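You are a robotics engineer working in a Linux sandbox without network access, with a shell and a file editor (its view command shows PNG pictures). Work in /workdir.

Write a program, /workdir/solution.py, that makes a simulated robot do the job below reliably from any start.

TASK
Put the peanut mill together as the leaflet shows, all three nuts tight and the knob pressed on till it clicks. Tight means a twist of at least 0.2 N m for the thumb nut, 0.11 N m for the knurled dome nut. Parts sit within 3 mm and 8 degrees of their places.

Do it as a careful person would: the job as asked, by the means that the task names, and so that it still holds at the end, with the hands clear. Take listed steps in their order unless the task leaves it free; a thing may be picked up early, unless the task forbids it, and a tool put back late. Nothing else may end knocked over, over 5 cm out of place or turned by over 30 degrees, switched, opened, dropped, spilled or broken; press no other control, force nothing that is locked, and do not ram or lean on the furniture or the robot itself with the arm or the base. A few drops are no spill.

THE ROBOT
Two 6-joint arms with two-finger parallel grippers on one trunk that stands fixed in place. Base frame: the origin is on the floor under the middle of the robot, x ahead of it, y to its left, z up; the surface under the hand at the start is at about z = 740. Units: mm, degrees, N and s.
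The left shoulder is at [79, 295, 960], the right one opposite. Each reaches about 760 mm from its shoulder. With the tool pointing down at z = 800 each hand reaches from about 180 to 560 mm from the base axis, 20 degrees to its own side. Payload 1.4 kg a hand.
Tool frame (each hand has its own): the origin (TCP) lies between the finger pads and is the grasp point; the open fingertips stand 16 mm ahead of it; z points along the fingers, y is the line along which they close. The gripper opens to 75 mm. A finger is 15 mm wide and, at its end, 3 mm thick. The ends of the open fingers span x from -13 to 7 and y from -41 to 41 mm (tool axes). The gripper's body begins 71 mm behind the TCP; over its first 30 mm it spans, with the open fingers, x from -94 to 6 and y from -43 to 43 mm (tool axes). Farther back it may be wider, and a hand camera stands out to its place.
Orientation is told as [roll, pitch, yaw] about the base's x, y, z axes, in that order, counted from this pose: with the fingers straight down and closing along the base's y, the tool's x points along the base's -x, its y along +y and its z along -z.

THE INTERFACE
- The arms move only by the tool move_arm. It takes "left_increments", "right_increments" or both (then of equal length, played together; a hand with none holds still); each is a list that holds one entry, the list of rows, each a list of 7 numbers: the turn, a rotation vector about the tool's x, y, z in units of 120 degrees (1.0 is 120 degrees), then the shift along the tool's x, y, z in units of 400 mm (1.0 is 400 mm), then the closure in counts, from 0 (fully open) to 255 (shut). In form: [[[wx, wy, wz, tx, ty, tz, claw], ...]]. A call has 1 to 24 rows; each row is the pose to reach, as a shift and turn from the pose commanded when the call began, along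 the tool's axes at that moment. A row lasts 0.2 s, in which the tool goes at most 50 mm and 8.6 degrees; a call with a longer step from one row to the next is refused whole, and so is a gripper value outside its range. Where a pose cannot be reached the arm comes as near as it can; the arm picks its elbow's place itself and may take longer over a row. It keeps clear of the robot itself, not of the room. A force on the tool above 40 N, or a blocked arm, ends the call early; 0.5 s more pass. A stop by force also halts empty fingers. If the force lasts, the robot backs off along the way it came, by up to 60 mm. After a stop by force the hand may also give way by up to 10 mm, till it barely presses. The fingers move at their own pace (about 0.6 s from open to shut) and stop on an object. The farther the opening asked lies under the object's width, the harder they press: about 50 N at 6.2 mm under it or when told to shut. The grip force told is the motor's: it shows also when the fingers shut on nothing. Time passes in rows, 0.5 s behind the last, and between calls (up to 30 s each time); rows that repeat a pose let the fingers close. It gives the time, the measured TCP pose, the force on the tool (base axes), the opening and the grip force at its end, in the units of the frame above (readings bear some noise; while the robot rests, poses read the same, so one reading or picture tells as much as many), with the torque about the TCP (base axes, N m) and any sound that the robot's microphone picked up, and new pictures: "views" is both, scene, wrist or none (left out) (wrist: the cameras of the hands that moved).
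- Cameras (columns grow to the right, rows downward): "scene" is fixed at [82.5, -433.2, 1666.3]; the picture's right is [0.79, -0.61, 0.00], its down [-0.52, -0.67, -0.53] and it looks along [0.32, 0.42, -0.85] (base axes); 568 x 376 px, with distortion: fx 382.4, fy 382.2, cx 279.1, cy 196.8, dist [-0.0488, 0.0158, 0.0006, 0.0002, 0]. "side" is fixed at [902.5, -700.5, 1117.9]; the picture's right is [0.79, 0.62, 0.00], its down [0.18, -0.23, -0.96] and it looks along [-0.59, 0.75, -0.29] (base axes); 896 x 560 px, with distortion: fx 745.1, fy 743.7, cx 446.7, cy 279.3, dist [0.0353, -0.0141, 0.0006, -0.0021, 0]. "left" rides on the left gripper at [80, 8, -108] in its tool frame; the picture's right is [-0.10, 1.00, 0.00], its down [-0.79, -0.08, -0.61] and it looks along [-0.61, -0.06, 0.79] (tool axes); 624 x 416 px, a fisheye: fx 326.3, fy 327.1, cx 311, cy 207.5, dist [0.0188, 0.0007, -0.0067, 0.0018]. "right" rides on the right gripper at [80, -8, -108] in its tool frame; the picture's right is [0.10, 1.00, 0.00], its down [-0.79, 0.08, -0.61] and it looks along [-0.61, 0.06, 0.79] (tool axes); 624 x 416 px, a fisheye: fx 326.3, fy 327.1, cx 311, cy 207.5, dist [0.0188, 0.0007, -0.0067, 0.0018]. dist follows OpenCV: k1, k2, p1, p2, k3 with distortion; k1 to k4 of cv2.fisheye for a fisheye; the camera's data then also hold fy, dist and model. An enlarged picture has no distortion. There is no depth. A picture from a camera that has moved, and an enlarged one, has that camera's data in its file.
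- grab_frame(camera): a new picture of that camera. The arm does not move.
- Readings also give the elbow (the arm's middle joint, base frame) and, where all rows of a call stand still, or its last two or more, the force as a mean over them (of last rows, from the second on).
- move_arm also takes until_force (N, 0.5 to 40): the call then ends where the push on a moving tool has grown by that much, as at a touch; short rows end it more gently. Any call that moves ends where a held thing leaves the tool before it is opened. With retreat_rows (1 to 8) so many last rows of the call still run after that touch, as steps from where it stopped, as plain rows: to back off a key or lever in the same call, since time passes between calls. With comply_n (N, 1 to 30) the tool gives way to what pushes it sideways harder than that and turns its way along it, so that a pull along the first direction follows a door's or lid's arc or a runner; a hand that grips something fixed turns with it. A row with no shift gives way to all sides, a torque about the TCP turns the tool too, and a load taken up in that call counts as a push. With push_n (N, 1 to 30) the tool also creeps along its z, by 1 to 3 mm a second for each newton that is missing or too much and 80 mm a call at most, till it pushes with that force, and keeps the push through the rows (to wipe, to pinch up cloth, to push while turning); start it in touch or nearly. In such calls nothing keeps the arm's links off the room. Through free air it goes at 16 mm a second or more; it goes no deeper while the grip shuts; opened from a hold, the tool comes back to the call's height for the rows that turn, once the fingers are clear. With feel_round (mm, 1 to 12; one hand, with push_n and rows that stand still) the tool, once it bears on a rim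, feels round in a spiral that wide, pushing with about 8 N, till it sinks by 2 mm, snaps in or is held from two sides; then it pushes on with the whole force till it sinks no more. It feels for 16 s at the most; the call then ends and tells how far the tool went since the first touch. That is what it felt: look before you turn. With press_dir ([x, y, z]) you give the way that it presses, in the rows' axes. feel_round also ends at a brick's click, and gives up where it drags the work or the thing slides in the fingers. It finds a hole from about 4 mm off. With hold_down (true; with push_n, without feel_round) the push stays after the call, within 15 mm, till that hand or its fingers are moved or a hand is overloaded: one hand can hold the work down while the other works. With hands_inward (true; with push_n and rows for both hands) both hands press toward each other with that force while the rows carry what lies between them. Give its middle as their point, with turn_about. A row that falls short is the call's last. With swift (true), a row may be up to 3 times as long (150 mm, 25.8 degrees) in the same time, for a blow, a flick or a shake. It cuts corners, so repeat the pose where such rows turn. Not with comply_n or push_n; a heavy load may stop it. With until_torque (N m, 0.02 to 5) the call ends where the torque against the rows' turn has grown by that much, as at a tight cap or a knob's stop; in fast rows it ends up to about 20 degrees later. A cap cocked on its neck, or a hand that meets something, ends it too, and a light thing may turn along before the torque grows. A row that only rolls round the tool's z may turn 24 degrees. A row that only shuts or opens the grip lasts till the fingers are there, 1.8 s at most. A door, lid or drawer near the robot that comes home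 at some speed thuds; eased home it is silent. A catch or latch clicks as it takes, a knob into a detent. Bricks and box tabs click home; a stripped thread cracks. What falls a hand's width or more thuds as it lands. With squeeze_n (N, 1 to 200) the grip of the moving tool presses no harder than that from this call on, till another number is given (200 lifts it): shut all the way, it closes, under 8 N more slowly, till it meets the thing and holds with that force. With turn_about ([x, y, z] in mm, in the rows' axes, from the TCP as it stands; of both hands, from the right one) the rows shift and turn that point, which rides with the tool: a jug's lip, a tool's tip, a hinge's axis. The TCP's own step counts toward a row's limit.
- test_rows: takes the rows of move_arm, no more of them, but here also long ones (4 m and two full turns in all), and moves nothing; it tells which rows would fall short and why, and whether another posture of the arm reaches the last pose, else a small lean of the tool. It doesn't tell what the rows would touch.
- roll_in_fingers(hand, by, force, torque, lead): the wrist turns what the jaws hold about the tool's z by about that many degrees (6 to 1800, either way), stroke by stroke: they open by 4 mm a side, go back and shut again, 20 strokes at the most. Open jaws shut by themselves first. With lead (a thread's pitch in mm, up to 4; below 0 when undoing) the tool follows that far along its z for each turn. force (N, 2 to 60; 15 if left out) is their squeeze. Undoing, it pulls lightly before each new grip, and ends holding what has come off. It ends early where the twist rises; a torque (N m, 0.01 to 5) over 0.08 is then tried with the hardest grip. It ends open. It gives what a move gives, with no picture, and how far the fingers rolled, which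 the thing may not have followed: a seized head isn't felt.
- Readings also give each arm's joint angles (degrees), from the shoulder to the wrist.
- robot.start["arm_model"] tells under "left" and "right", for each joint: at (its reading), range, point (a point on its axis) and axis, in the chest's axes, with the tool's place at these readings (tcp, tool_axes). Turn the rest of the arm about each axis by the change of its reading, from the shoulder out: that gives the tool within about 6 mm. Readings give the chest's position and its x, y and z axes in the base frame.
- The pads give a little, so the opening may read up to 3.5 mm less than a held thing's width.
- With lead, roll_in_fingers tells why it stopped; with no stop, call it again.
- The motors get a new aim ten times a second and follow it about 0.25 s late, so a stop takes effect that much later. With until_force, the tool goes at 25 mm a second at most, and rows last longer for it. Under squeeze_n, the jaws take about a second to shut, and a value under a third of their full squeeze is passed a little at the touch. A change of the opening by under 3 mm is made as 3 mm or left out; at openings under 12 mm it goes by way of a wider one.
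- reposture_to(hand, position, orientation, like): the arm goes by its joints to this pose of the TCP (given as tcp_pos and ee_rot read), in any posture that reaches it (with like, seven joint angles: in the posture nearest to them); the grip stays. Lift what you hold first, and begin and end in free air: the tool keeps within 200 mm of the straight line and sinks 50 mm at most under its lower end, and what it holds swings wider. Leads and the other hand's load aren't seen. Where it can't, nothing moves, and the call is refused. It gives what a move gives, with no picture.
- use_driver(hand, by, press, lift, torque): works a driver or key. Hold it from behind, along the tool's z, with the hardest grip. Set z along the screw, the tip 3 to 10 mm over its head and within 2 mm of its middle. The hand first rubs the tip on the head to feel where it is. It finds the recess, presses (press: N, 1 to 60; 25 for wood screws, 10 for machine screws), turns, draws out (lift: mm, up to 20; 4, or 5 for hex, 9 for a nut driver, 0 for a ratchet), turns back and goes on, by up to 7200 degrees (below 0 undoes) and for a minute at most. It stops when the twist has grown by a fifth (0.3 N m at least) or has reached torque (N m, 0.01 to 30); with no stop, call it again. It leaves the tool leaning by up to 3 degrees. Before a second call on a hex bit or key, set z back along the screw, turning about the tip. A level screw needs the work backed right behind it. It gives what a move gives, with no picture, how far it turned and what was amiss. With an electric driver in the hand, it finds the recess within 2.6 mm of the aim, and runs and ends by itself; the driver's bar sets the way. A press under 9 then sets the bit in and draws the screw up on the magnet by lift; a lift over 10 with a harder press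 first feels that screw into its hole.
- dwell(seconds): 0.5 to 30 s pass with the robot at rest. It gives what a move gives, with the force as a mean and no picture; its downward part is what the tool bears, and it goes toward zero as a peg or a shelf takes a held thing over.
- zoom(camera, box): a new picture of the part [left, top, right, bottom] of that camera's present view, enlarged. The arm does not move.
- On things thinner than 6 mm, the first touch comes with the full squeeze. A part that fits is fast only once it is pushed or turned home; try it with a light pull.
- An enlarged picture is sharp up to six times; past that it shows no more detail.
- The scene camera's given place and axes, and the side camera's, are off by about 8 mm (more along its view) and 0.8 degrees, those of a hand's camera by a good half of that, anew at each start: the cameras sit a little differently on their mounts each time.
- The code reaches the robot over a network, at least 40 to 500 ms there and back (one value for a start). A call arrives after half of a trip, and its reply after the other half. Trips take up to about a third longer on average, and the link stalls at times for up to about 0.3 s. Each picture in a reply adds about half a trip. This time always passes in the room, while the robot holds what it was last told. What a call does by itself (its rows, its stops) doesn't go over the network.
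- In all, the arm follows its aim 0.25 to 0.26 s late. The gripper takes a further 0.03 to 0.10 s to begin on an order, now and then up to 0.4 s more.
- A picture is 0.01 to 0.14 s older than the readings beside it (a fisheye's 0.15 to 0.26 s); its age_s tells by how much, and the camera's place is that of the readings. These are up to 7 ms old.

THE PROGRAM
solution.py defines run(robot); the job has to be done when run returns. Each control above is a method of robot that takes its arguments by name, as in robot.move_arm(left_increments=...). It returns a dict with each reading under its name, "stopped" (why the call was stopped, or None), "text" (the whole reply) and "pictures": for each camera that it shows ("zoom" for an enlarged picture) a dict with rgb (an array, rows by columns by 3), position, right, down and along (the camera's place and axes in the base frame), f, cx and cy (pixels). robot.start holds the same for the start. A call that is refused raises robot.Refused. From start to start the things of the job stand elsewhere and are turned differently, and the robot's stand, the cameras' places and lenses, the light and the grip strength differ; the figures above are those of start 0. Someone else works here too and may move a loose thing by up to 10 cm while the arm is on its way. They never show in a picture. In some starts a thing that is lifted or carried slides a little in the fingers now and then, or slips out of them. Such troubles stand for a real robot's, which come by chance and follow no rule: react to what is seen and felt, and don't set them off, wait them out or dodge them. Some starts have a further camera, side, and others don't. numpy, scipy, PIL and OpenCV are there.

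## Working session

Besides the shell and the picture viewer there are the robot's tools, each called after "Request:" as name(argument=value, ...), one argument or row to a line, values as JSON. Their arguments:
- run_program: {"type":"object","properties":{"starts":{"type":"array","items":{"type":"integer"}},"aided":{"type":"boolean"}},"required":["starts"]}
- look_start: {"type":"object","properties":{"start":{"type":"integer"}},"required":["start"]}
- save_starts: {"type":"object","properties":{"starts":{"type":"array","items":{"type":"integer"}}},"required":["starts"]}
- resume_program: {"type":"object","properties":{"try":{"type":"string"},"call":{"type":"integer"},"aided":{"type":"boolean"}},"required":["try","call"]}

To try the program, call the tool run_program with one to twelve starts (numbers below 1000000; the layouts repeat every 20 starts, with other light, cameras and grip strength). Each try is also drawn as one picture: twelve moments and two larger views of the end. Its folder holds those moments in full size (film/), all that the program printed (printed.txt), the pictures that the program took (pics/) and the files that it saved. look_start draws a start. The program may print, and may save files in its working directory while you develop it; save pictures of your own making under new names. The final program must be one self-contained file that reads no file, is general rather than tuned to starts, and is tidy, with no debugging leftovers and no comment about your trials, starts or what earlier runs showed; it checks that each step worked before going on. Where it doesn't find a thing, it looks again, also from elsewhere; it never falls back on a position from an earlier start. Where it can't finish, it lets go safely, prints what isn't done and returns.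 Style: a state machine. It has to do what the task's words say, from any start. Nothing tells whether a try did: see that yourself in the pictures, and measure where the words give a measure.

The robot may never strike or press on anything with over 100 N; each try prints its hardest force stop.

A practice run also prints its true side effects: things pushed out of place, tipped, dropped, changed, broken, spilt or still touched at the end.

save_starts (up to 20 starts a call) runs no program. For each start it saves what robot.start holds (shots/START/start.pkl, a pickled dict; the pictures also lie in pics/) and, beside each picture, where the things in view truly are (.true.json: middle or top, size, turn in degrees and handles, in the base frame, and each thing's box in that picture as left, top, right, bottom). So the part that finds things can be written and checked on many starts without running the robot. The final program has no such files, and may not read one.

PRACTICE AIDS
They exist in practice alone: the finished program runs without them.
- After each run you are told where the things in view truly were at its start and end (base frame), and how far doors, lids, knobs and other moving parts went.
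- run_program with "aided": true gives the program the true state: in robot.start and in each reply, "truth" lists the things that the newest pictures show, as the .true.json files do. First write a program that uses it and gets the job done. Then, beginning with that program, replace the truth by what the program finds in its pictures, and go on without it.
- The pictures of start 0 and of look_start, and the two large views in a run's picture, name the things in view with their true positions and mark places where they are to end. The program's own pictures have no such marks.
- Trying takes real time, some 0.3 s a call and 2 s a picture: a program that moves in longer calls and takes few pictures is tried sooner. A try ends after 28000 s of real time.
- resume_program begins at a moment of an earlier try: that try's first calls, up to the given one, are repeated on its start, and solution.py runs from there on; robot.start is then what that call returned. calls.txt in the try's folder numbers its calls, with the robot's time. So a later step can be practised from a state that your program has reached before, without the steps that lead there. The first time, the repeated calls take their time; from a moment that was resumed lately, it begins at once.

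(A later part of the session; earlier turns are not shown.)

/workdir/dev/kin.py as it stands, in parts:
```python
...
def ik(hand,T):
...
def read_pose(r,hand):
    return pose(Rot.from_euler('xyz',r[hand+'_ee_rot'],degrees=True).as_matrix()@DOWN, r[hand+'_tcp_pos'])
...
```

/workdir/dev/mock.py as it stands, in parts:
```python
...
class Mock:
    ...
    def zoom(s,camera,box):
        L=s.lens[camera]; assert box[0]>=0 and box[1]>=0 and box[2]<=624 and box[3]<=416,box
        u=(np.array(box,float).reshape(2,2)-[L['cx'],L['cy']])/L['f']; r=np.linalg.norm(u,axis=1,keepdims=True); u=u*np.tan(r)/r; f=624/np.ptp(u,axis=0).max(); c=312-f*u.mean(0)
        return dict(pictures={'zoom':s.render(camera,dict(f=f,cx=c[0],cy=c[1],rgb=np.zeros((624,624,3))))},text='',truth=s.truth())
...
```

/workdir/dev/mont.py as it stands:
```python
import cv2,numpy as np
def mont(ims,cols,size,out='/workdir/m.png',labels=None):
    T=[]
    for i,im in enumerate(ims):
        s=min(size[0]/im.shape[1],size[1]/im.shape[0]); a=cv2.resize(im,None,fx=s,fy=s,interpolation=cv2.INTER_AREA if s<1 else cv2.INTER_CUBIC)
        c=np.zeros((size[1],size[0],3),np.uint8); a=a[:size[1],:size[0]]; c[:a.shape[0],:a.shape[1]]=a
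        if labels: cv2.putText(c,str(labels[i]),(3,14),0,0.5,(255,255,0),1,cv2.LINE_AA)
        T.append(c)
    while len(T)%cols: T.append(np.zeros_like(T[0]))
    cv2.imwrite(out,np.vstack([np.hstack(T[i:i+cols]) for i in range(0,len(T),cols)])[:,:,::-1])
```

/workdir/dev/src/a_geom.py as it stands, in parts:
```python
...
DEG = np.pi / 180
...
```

```bash
cd /workdir
ls runs/012_start1/pics runs/011_start15/pics | grep zoom.png | tr '\n' ' '; sed -n 1,12p runs/012_start1/calls.log | cut -c1-220; grep -A8 '^seal' runs/011_start15/printed.txt; grep -n stroke runs/012_start9/calls.log | sed -n '20,26p;58,66p' | cut -c1-330
```

```text
006_zoom.png 008_zoom.png 011_zoom.png 013_zoom.png 017_zoom.png 021_zoom.png 024_zoom.png 028_zoom.png 032_zoom.png 037_zoom.png 039_zoom.png 042_zoom.png 044_zoom.png 048_zoom.png 052_zoom.png 055_zoom.png 059_zoom.png 063_zoom.png 068_zoom.png 083_zoom.png 095_zoom.png 098_zoom.png 107_zoom.png 119_zoom.png 122_zoom.png 135_zoom.png 144_zoom.png 148_zoom.png 161_zoom.png 172_zoom.png 176_zoom.png 185_zoom.png 195_zoom.png 003_zoom.png 006_zoom.png 015_zoom.png 022_zoom.png 025_zoom.png 027_zoom.png 029_zoom.png 032_zoom.png 035_zoom.png 1 1.0 move_arm l {'left_increments': 2, 'squeeze_n': 200} [333.1, 211.4, 996.1] [-0.3, 0.0, 0.0] F [-0.4, 0.6, 0.2] M [-0.02, 0.0, -0.01] 69.9 0.2  
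2 3.7 move_arm l {'left_increments': 10} [455.5, 328.9, 825.3] [-2.4, -31.7, 25.6] F [5.9, 0.1, 0.1] M [-0.05, 0.08, -0.04] 69.9 0.1  
4 5.6 move_arm l {'left_increments': 5} [399.0, 427.0, 812.1] [-1.5, -31.4, 25.6] F [1.4, 0.4, -0.8] M [-0.03, -0.01, 0.05] 69.9 0.0  
6 7.5 move_arm l {'left_increments': 5} [419.1, 439.3, 777.0] [-1.6, -31.6, 25.7] F [-0.3, -0.8, 2.3] M [-0.02, 0.08, 0.03] 69.9 0.2  
7 8.3 move_arm l {'left_increments': 1} [421.9, 440.1, 777.5] [-1.6, -31.8, 25.6] F [-0.9, 0.3, 0.0] M [0.04, 0.0, 0.01] 69.9 0.1  
8 9.2 move_arm l {'left_increments': 1} [422.5, 441.2, 777.3] [-1.9, -31.6, 25.4] F [1.4, -0.6, -0.4] M [0.02, 0.04, 0.01] 69.9 0.0  
9 10.0 move_arm l {'left_increments': 1} [421.5, 440.0, 776.5] [-1.8, -31.5, 25.3] F [1.1, 0.2, -0.3] M [-0.01, 0.0, -0.01] 69.9 0.0  
10 11.2 move_arm l {'left_increments': 2, 'squeeze_n': 200} [421.8, 440.1, 776.5] [-1.8, -31.6, 25.3] F [1.0, -0.2, 0.0] M [-0.02, 0.02, 0.02] 58.1 0.0  
11 12.3 move_arm l {'left_increments': 2, 'squeeze_n': 200} [421.6, 439.8, 776.4] [-1.6, -31.6, 25.2] F [-0.8, 0.0, 0.7] M [-0.03, -0.03, 0.0] 50.2 0.6  
12 14.5 move_arm l {'left_increments': 8} [419.1, 439.3, 812.3] [-1.6, -31.1, 25.3] F [-1.8, -0.5, -0.4] M [-0.01, 0.01, -0.01] 50.2 0.1  
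14 17.0 move_arm l {'left_increments': 8} [474.5, 343.3, 806.4] [-2.4, -31.6, 25.6] F [-2.0, 0.8, 0.6] M [-0.01, 0.0, -0.03] 50.2 0.0  
15 17.8 move_arm l {'left_increments': 1} [474.9, 342.5, 807.1] [-2.4, -31.6, 25.6] F [-0.8, 0.3, 0.3] M [-0.02, -0.01, -0.02] 50.2 0.0  
seal 4.0 0
seen [-1.32  2.72 -0.42] 0.9906909206151159
4 32.2 2.5 []
10 27.6 7.7 []
20 25.4 15.9 []
200 23.9 57.9 []
lifted 67 seal [472.0, 382.0, 772.0] yaw -90.0 tilt 2 z [769.0, 775.0] open 23.9 F [ 3.   0.6 -6.4]
left 77 seal [473.0, 386.0, 760.0] yaw -91.0 tilt 0 z [758.0, 762.0] open 70.1 F [ 1.9  0.  -0.5]
cup 4.0 0
80:  stroke 45 -10.0 [ 0.74  0.56 -0.02] [-1.06 -2.16 -2.73] [-4.3  4.4  0.2] [-0.03, -0.01, -0.08] []
83:  stroke -45 -14.0 [ 1.82  2.24 -0.41] [ -5.52   4.16 -20.58] [-3.5  2.3  2.7] [0.08, 0.09, 0.06] []
85:  stroke -45 -10.0 [ 0.33  0.07 -0.4 ] [ 0.13  0.45 -1.97] [ 0.4 -0.6  0.1] [0.1, 0.17, -0.03] []
88:  stroke 45 -10.0 [ 0.59  0.45 -0.04] [ 0.12 -2.85 -2.09] [-0.4  1.  -0.7] [-0.05, 0.02, -0.07] []
91:  stroke -45 -14.0 [ 1.63  2.24 -0.2 ] [ -3.68   3.67 -19.16] [-0.5 -0.3  2.6] [0.19, 0.06, 0.07] []
93:  stroke -45 -10.0 [ 0.24  0.23 -0.31] [ 1.48 -0.26 -1.37] [-3.8  1.8 -0.5] [0.02, 0.09, 0.0] []
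96:  stroke 45 -10.0 [ 1.09  1.   -0.11] [-0.02 -0.03 -5.77] [ 3.2 -2.4  0.1] [-0.06, 0.01, -0.09] []
181:  stroke -45 -13.0 [-0.16  0.3  -0.06] [ 0.04 -0.26  0.14] [-4.9  2.6 -0.5] [0.18, 0.08, 0.07] []
184:  stroke 45 -13.0 [ 0.45  0.14 -0.07] [ 0.15 -1.84 -1.09] [-5.   4.4  0.2] [-0.08, -0.05, -0.08] []
187:  stroke -45 -17.0 [ 1.23  2.33 -0.24] [ -4.27   3.02 -18.48] [-0.2 -0.2  1. ] [0.18, 0.18, 0.12] []
189:  stroke -45 -13.0 [-0.36  0.06 -0.28] [ 1.03 -0.75  0.98] [-2.5  1.3  0. ] [0.15, 0.19, 0.01] []
192:  stroke 45 -13.0 [0.54 0.14 0.18] [ 0.05 -1.62 -0.78] [-4.6  4.1 -0.5] [-0.06, -0.06, -0.06] []
195:  stroke -45 -17.0 [ 1.52  2.1  -0.37] [ -3.88   3.54 -18.19] [-7.8  3.5  1.7] [0.08, 0.05, 0.09] []
197:  stroke -45 -14.0 [-0.06 -0.01 -0.33] [ 2.08 -0.7  -0.64] [-4.8  2.9 -0.1] [0.03, 0.01, 0.08] []
200:  stroke 45 -14.0 [-0.31 -0.5   0.02] [ 1.88 -2.47  5.91] [-2.6  2.3 -0.5] [-0.05, 0.01, -0.1] []
203:  stroke -45 -18.0 [0.55 1.86 0.15] [ -3.62   2.4  -11.52] [ 2.8 -3.2  0.8] [0.14, -0.18, 0.0] []
```

```bash
cd /workdir && sed -n '84,94p' runs/012_start9/calls.log | cut -c1-250; cd dev; python3 -c "
from lib import *
fs=['012_start1/pics/006_zoom.png','012_start1/pics/015_zoom.png','011_start15/pics/095_zoom.png']
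mont([cv2.imread('/workdir/runs/'+f)[::-1,::-1,::-1] for f in fs],3,(420,420))"
```

```text
82 116.8 move_arm l {'left_increments': 1} [521.8, -86.9, 877.7] [4.4, -37.5, -89.3] F [0.4, -0.6, 0.1] M [0.1, 0.17, -0.03] 25.4 52.0  
  stroke -45 -10.0 [ 0.33  0.07 -0.4 ] [ 0.13  0.45 -1.97] [ 0.4 -0.6  0.1] [0.1, 0.17, -0.03] []
83 118.2 move_arm l {'left_increments': 2, 'squeeze_n': 200} [520.3, -86.0, 872.8] [4.0, -36.9, -89.4] F [1.0, -1.1, 0.0] M [-0.01, 0.03, 0.04] 38.4 0.0  
84 120.3 move_arm l {'left_increments': 5, 'swift': True} [513.6, -88.7, 877.6] [-1.6, -37.2, 3.9] F [-0.4, 1.0, -0.7] M [-0.05, 0.02, -0.07] 38.4 0.0  
  stroke 45 -10.0 [ 0.59  0.45 -0.04] [ 0.12 -2.85 -2.09] [-0.4  1.  -0.7] [-0.05, 0.02, -0.07] []
85 121.7 move_arm l {'left_increments': 2, 'squeeze_n': 200} [513.3, -87.5, 877.0] [-0.9, -37.0, 3.5] F [-1.5, 0.6, -0.3] M [-0.01, 0.04, -0.01] 25.0 51.6  
86 125.0 move_arm l {'left_increments': 12} [525.4, -89.9, 891.3] [7.2, -38.8, -91.2] F [-0.5, -0.3, 2.6] M [0.19, 0.06, 0.07] 25.0 52.2  
  stroke -45 -14.0 [ 1.63  2.24 -0.2 ] [ -3.68   3.67 -19.16] [-0.5 -0.3  2.6] [0.19, 0.06, 0.07] []
88 126.5 move_arm l {'left_increments': 1} [520.3, -86.1, 877.0] [4.6, -37.4, -89.5] F [-3.8, 1.8, -0.5] M [0.02, 0.09, 0.0] 25.0 52.0  
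  stroke -45 -10.0 [ 0.24  0.23 -0.31] [ 1.48 -0.26 -1.37] [-3.8  1.8 -0.5] [0.02, 0.09, 0.0] []
89 128.0 move_arm l {'left_increments': 2, 'squeeze_n': 200} [515.5, -81.8, 854.7] [1.4, -35.4, -87.9] F [-0.9, -0.8, -1.3] M [0.02, 0.05, 0.06] 38.0 0.1  
```

View /workdir/m.png

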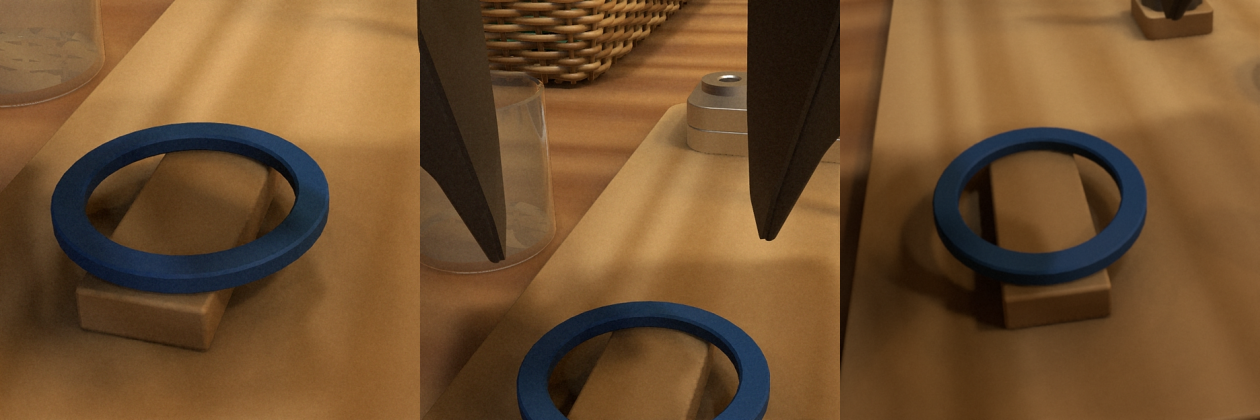

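```bash
cd /workdir/dev; python3 -c "
from lib import *
for p,r in (([520.3, -86.1, 877.0],[4.6, -37.4, -89.5]),([525.4, -89.9, 891.3],[7.2, -38.8, -91.2]),([515.5, -81.8, 854.7],[1.4, -35.4, -87.9]),([516.4, -87.3, 892.1],[0.9, -38.0, -42.7]),([515.4, -86.4, 886.6],[1.0, -37.8, -42.7]),([513.6, -88.7, 877.6],[-1.6, -37.2, 3.9])):
    print(kin.ik('left',kin.read_pose({'left_tcp_pos':p,'left_ee_rot':r},'left'))/DEG)
fs=['011_start15/pics/083_zoom.png','012_start1/pics/035_zoom.png']
import glob
fs+=[sorted(glob.glob('/workdir/runs/012_start9/pics/*zoom.png'))[-4][14:]]
mont([cv2.imread('/workdir/runs/'+f)[::-1,::-1,::-1] for f in fs],3,(420,420))"; grep -n 'move_arm' ../runs/012_start9/calls.log | sed -n '75,100p' | cut -c1-200 | sed "s/'left_increments'//"
```

```text
[-35.68  69.31  23.6   59.02  26.19  45.61]
[-35.69  68.09  23.61  57.81  26.19  45.71]
103:96 139.4 move_arm l {: 5, 'swift': True} [514.4, -91.0, 882.3] [-2.2, -37.7, 4.0] F [-0.1, 0.5, -0.5] M [-0.07, 0.0, -0.07] 38.0 0.0  
105:97 140.9 move_arm l {: 2, 'squeeze_n': 200} [513.7, -87.8, 880.8] [-0.9, -37.4, 3.5] F [-0.5, 1.3, 1.0] M [0.04, 0.05, 0.0] 25.0 52.3  
106:98 144.2 move_arm l {: 12} [528.8, -92.6, 900.8] [8.3, -39.8, -92.0] F [-3.8, 2.7, 4.8] M [0.16, 0.17, 0.09] 25.0 52.3  
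108:100 145.8 move_arm l {: 1} [521.9, -88.4, 881.3] [4.9, -37.9, -89.8] F [-2.0, -0.2, 0.9] M [0.02, 0.25, -0.04] 25.0 52.0  
110:101 147.3 move_arm l {: 2, 'squeeze_n': 200} [520.9, -87.0, 876.0] [4.2, -37.6, -89.3] F [-2.0, 2.1, 0.6] M [-0.08, -0.03, 0.0] 38.0 0.1  
111:102 149.4 move_arm l {: 5, 'swift': True} [517.5, -92.6, 885.8] [-3.1, -38.5, 5.0] F [-4.6, 4.4, 1.1] M [-0.01, -0.05, 0.01] 38.0 0.1  
113:103 151.0 move_arm l {: 2, 'squeeze_n': 200} [515.1, -86.3, 885.7] [-0.9, -38.1, 4.0] F [-0.6, 1.3, 1.9] M [0.06, 0.02, 0.02] 0.0 40.0  
114:104 154.5 move_arm l {: 12} [537.9, -101.0, 904.2] [12.1, -41.5, -95.2] F [-2.4, 1.6, 4.0] M [0.01, -0.03, 0.1] 0.0 40.0  
116:106 156.0 move_arm l {: 1} [525.4, -92.0, 886.8] [6.8, -38.9, -91.8] F [-0.2, -0.4, 1.1] M [-0.02, -0.02, -0.01] 0.0 40.3  
118:107 157.5 move_arm l {: 2, 'squeeze_n': 200} [522.7, -88.2, 879.3] [5.1, -38.0, -90.6] F [-0.4, 0.8, -0.3] M [-0.05, -0.05, -0.05] 38.0 0.1  
119:108 159.6 move_arm l {: 5, 'swift': True} [512.3, -88.0, 871.4] [-0.8, -36.5, 3.5] F [2.2, -1.3, -1.1] M [-0.06, 0.01, -0.06] 38.0 0.0  
121:109 161.1 move_arm l {: 2, 'squeeze_n': 200} [512.4, -88.0, 872.4] [-0.7, -36.5, 3.4] F [0.2, -0.1, 0.5] M [-0.02, 0.0, -0.01] 25.7 52.1  
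122:110 164.3 move_arm l {: 12} [525.9, -88.6, 888.0] [7.2, -38.3, -91.0] F [-7.0, 5.0, 0.6] M [0.14, 0.01, 0.08] 25.7 52.5  
124:112 165.8 move_arm l {: 1} [520.4, -84.7, 872.3] [4.4, -36.7, -89.3] F [-1.5, 0.7, 0.0] M [0.04, -0.08, 0.07] 25.7 51.6  
126:113 167.3 move_arm l {: 2, 'squeeze_n': 200} [522.0, -86.4, 875.7] [4.7, -37.2, -89.8] F [0.6, -0.1, -0.1] M [0.01, 0.02, 0.01] 37.7 0.1  
127:114 169.2 move_arm l {: 5, 'swift': True} [512.4, -89.6, 873.6] [-1.1, -36.7, 3.5] F [-1.3, 1.1, -0.6] M [-0.01, 0.0, -0.08] 37.7 0.0  
129:115 170.7 move_arm l {: 2, 'squeeze_n': 200} [511.3, -87.9, 870.9] [-0.4, -36.6, 3.2] F [-0.9, 0.4, -0.8] M [0.01, -0.04, -0.09] 25.7 52.2  
130:116 174.1 move_arm l {: 12} [528.9, -90.3, 889.9] [7.8, -38.6, -91.5] F [-3.3, 2.2, 3.4] M [0.19, 0.04, 0.09] 25.7 51.9  
132:118 175.7 move_arm l {: 1} [522.1, -85.5, 871.3] [4.5, -36.7, -89.5] F [0.2, -1.0, 0.6] M [0.17, 0.2, 0.0] 25.7 51.9  
134:119 176.9 move_arm l {: 2, 'squeeze_n': 200} [521.1, -85.8, 870.8] [4.3, -36.9, -89.7] F [-1.1, 0.9, -0.6] M [0.01, -0.06, 0.01] 37.8 0.1  
135:120 178.8 move_arm l {: 5, 'swift': True} [513.4, -89.9, 875.8] [-1.5, -37.1, 3.9] F [-3.6, 4.1, -0.8] M [-0.03, -0.03, -0.09] 37.8 0.1  
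137:121 180.3 move_arm l {: 2, 'squeeze_n': 200} [512.5, -87.9, 875.2] [-0.9, -36.8, 3.6] F [1.3, -0.8, 1.5] M [0.03, -0.01, -0.01] 25.4 52.2  
138:122 183.6 move_arm l {: 12} [526.8, -90.3, 890.7] [7.1, -38.8, -90.9] F [-4.6, 3.1, 2.7] M [0.1, 0.09, 0.06] 25.4 52.4  
140:124 185.2 move_arm l {: 1} [521.8, -86.7, 875.2] [4.4, -37.4, -89.2] F [-1.0, 0.1, 0.1] M [0.1, 0.09, -0.02] 25.4 51.7  
142:125 186.6 move_arm l {: 2, 'squeeze_n': 200} [521.0, -86.1, 873.3] [4.2, -37.2, -89.5] F [-0.5, -0.2, 0.0] M [0.01, -0.01, 0.02] 38.4 0.1  
143:126 188.8 move_arm l {: 5, 'swift': True} [511.9, -89.6, 870.0] [-0.7, -36.7, 3.2] F [-2.7, 3.9, -0.6] M [-0.07, 0.0, -0.08] 38.4 0.1  Traceback (most recent call last):
  File "<string>", line 4, in <module>
    print(kin.ik('left',kin.read_pose({'left_tcp_pos':p,'left_ee_rot':r},'left'))/DEG)
          ~~~~~~~~~~~~~~~~~~~~~~~~~~~~~~~~~~~~~~~~~~~~~~~~~~~~~~~~~~~~~~~~~~~~~~~^~~~
TypeError: unsupported operand type(s) for /: 'NoneType' and 'float'
```

View /workdir/m.png

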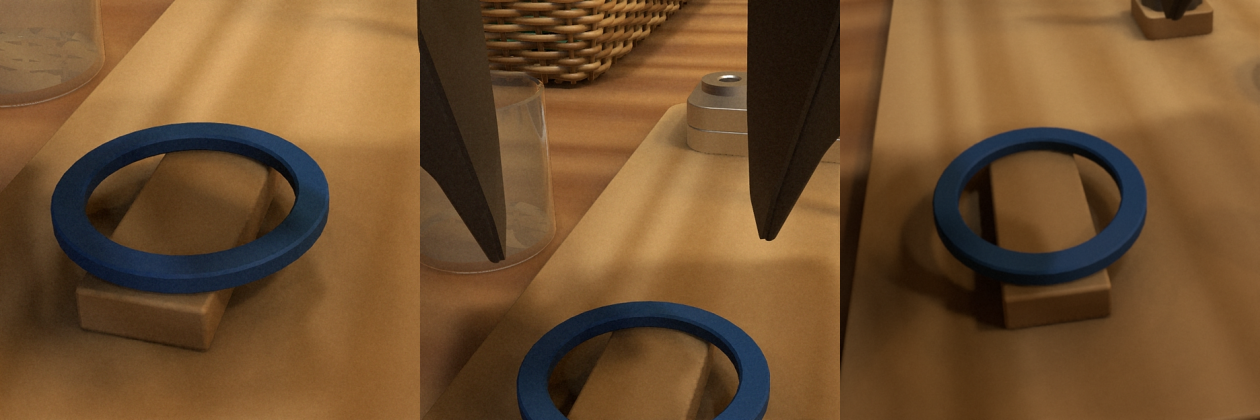

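```bash
cd /workdir/dev; python3 -c "
from lib import *
for p,r in (([516.4, -87.3, 892.1],[0.9, -38.0, -42.7]),([515.4, -86.4, 886.6],[1.0, -37.8, -42.7]),([513.6, -88.7, 877.6],[-1.6, -37.2, 3.9])):
    print(kin.ik('left',kin.read_pose({'left_tcp_pos':p,'left_ee_rot':r},'left'))/DEG)
fs=['011_start15/pics/083_zoom.png','012_start1/pics/035_zoom.png']
import glob
fs+=[sorted(glob.glob('/workdir/runs/012_start9/pics/*zoom.png'))[-4][14:]]
mont([cv2.imread('/workdir/runs/'+f)[::-1,::-1,::-1] for f in fs],3,(420,420))"
```

```text
[-40.3   53.84  51.57  36.58   0.58   1.89]
[-40.33  53.7   52.99  35.5    0.46   1.88]
[-45.04  69.62  22.67  60.02 -25.94 -41.9 ]
```

View /workdir/m.png

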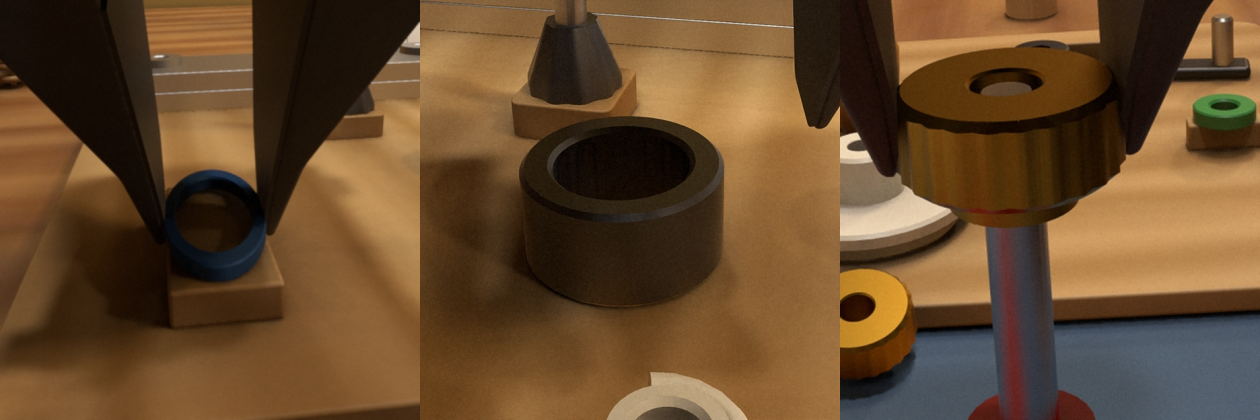

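```bash
cd /workdir; head -16 runs/012_start9/printed.txt | cut -c1-200
ls runs/005_start13/pics | wc -l; ls runs/003_start10/pics runs/004_start13/pics | grep png | tr '\n' ' '
```

```text
clear 8.81787357282776 0.8742629149993097
seen [-1.21  0.84 -2.53] 0.9905701090103121
lifted 12 nut_l [518.0, 188.0, 798.0] yaw -179.0 tilt 1 z [790.0, 806.0] open 25.1 F [-2.2  0.4 -2.9]
m0 18 rel [ 1.71  1.23 14.2 ] axis [ 0.38 -0.88] 0.92 0.89 S [571.82 -28.67 739.25] [521.0, -80.0, 879.0] yaw 155.0 tilt 1 z [871.0, 886.0] F [-1.3  1.4 -0.6]
m1 24 rel [-0.5   0.21  3.15] axis [-0.13  0.11] 0.96 0.95 S [572.18 -28.32 739.26] [520.0, -82.0, 867.0] yaw 155.0 tilt 0 z [860.0, 875.0] F [-1.5  0.4 -2.3]
0 [-0.26 -0.53  2.13] [ 2.7 -1.6  0.8]
-2 [ 0.14 -0.94  2.41] [-5.5  3.5 -0.5]
-4 [-0.16 -1.04  0.41] [-4.1  2.4  0.4]
-7 [-0.08  0.34 -1.44] [ 0.5 -0.2 -0.6]
-10 [ 0.32 -0.59 -0.48] [-2.   2.3 -0.3]
-14 [ 0.58 -0.17 -4.39] [ 1.3 -0.7  3.1]
m2 38 rel [ 0.1  -0.05 -9.38] axis [-0.09 -0.1 ] 0.95 0.96 S [571.5  -28.9  739.28] [520.0, -82.0, 855.0] yaw 155.0 tilt 0 z [848.0, 863.0] F [ 1.3 -0.7  3.1]
41 [520.0, -82.0, 855.0] yaw 111.0 tilt 0 z [848.0, 863.0] 0.07 ['5.37 times; it has an f, cx and cy of its own']
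47 [515.0, -78.0, 855.0] yaw 109.0 tilt 0 z [848.0, 863.0] 0.05 ['5.56 times; it has an f, cx and cy of its own']
49 [515.0, -78.0, 855.0] yaw 109.0 tilt 0 z [848.0, 863.0] 0.03 ['5.75 times; it has an f, cx and cy of its own']
55 [515.0, -78.0, 855.0] yaw 28.0 tilt 0 z [847.0, 862.0] 0.1 ['5.51 times; it has an f, cx and cy of its own']
220
000_left.png 000_right.png 000_scene.png 000_side.png 001_zoom.png 002_zoom.png 003_zoom.png 004_zoom.png 005_zoom.png 006_zoom.png 007_zoom.png 008_left.png 000_left.png 000_right.png 000_scene.png 000_side.png 001_zoom.png 
```

```bash
cd /workdir/dev; python3 -c "
from lib import *
import glob
fs=sorted(glob.glob('/workdir/runs/003_start10/pics/00[1-7]_zoom.png'))
for f in fs: print(cv2.imread(f).shape)
mont([cv2.imread(f)[::-1,::-1,::-1] for f in fs[1:7]],3,(520,400))"
```

```text
(377, 568, 3)
(377, 568, 3)
(377, 568, 3)
(377, 568, 3)
(377, 568, 3)
(624, 624, 3)
(624, 624, 3)
```

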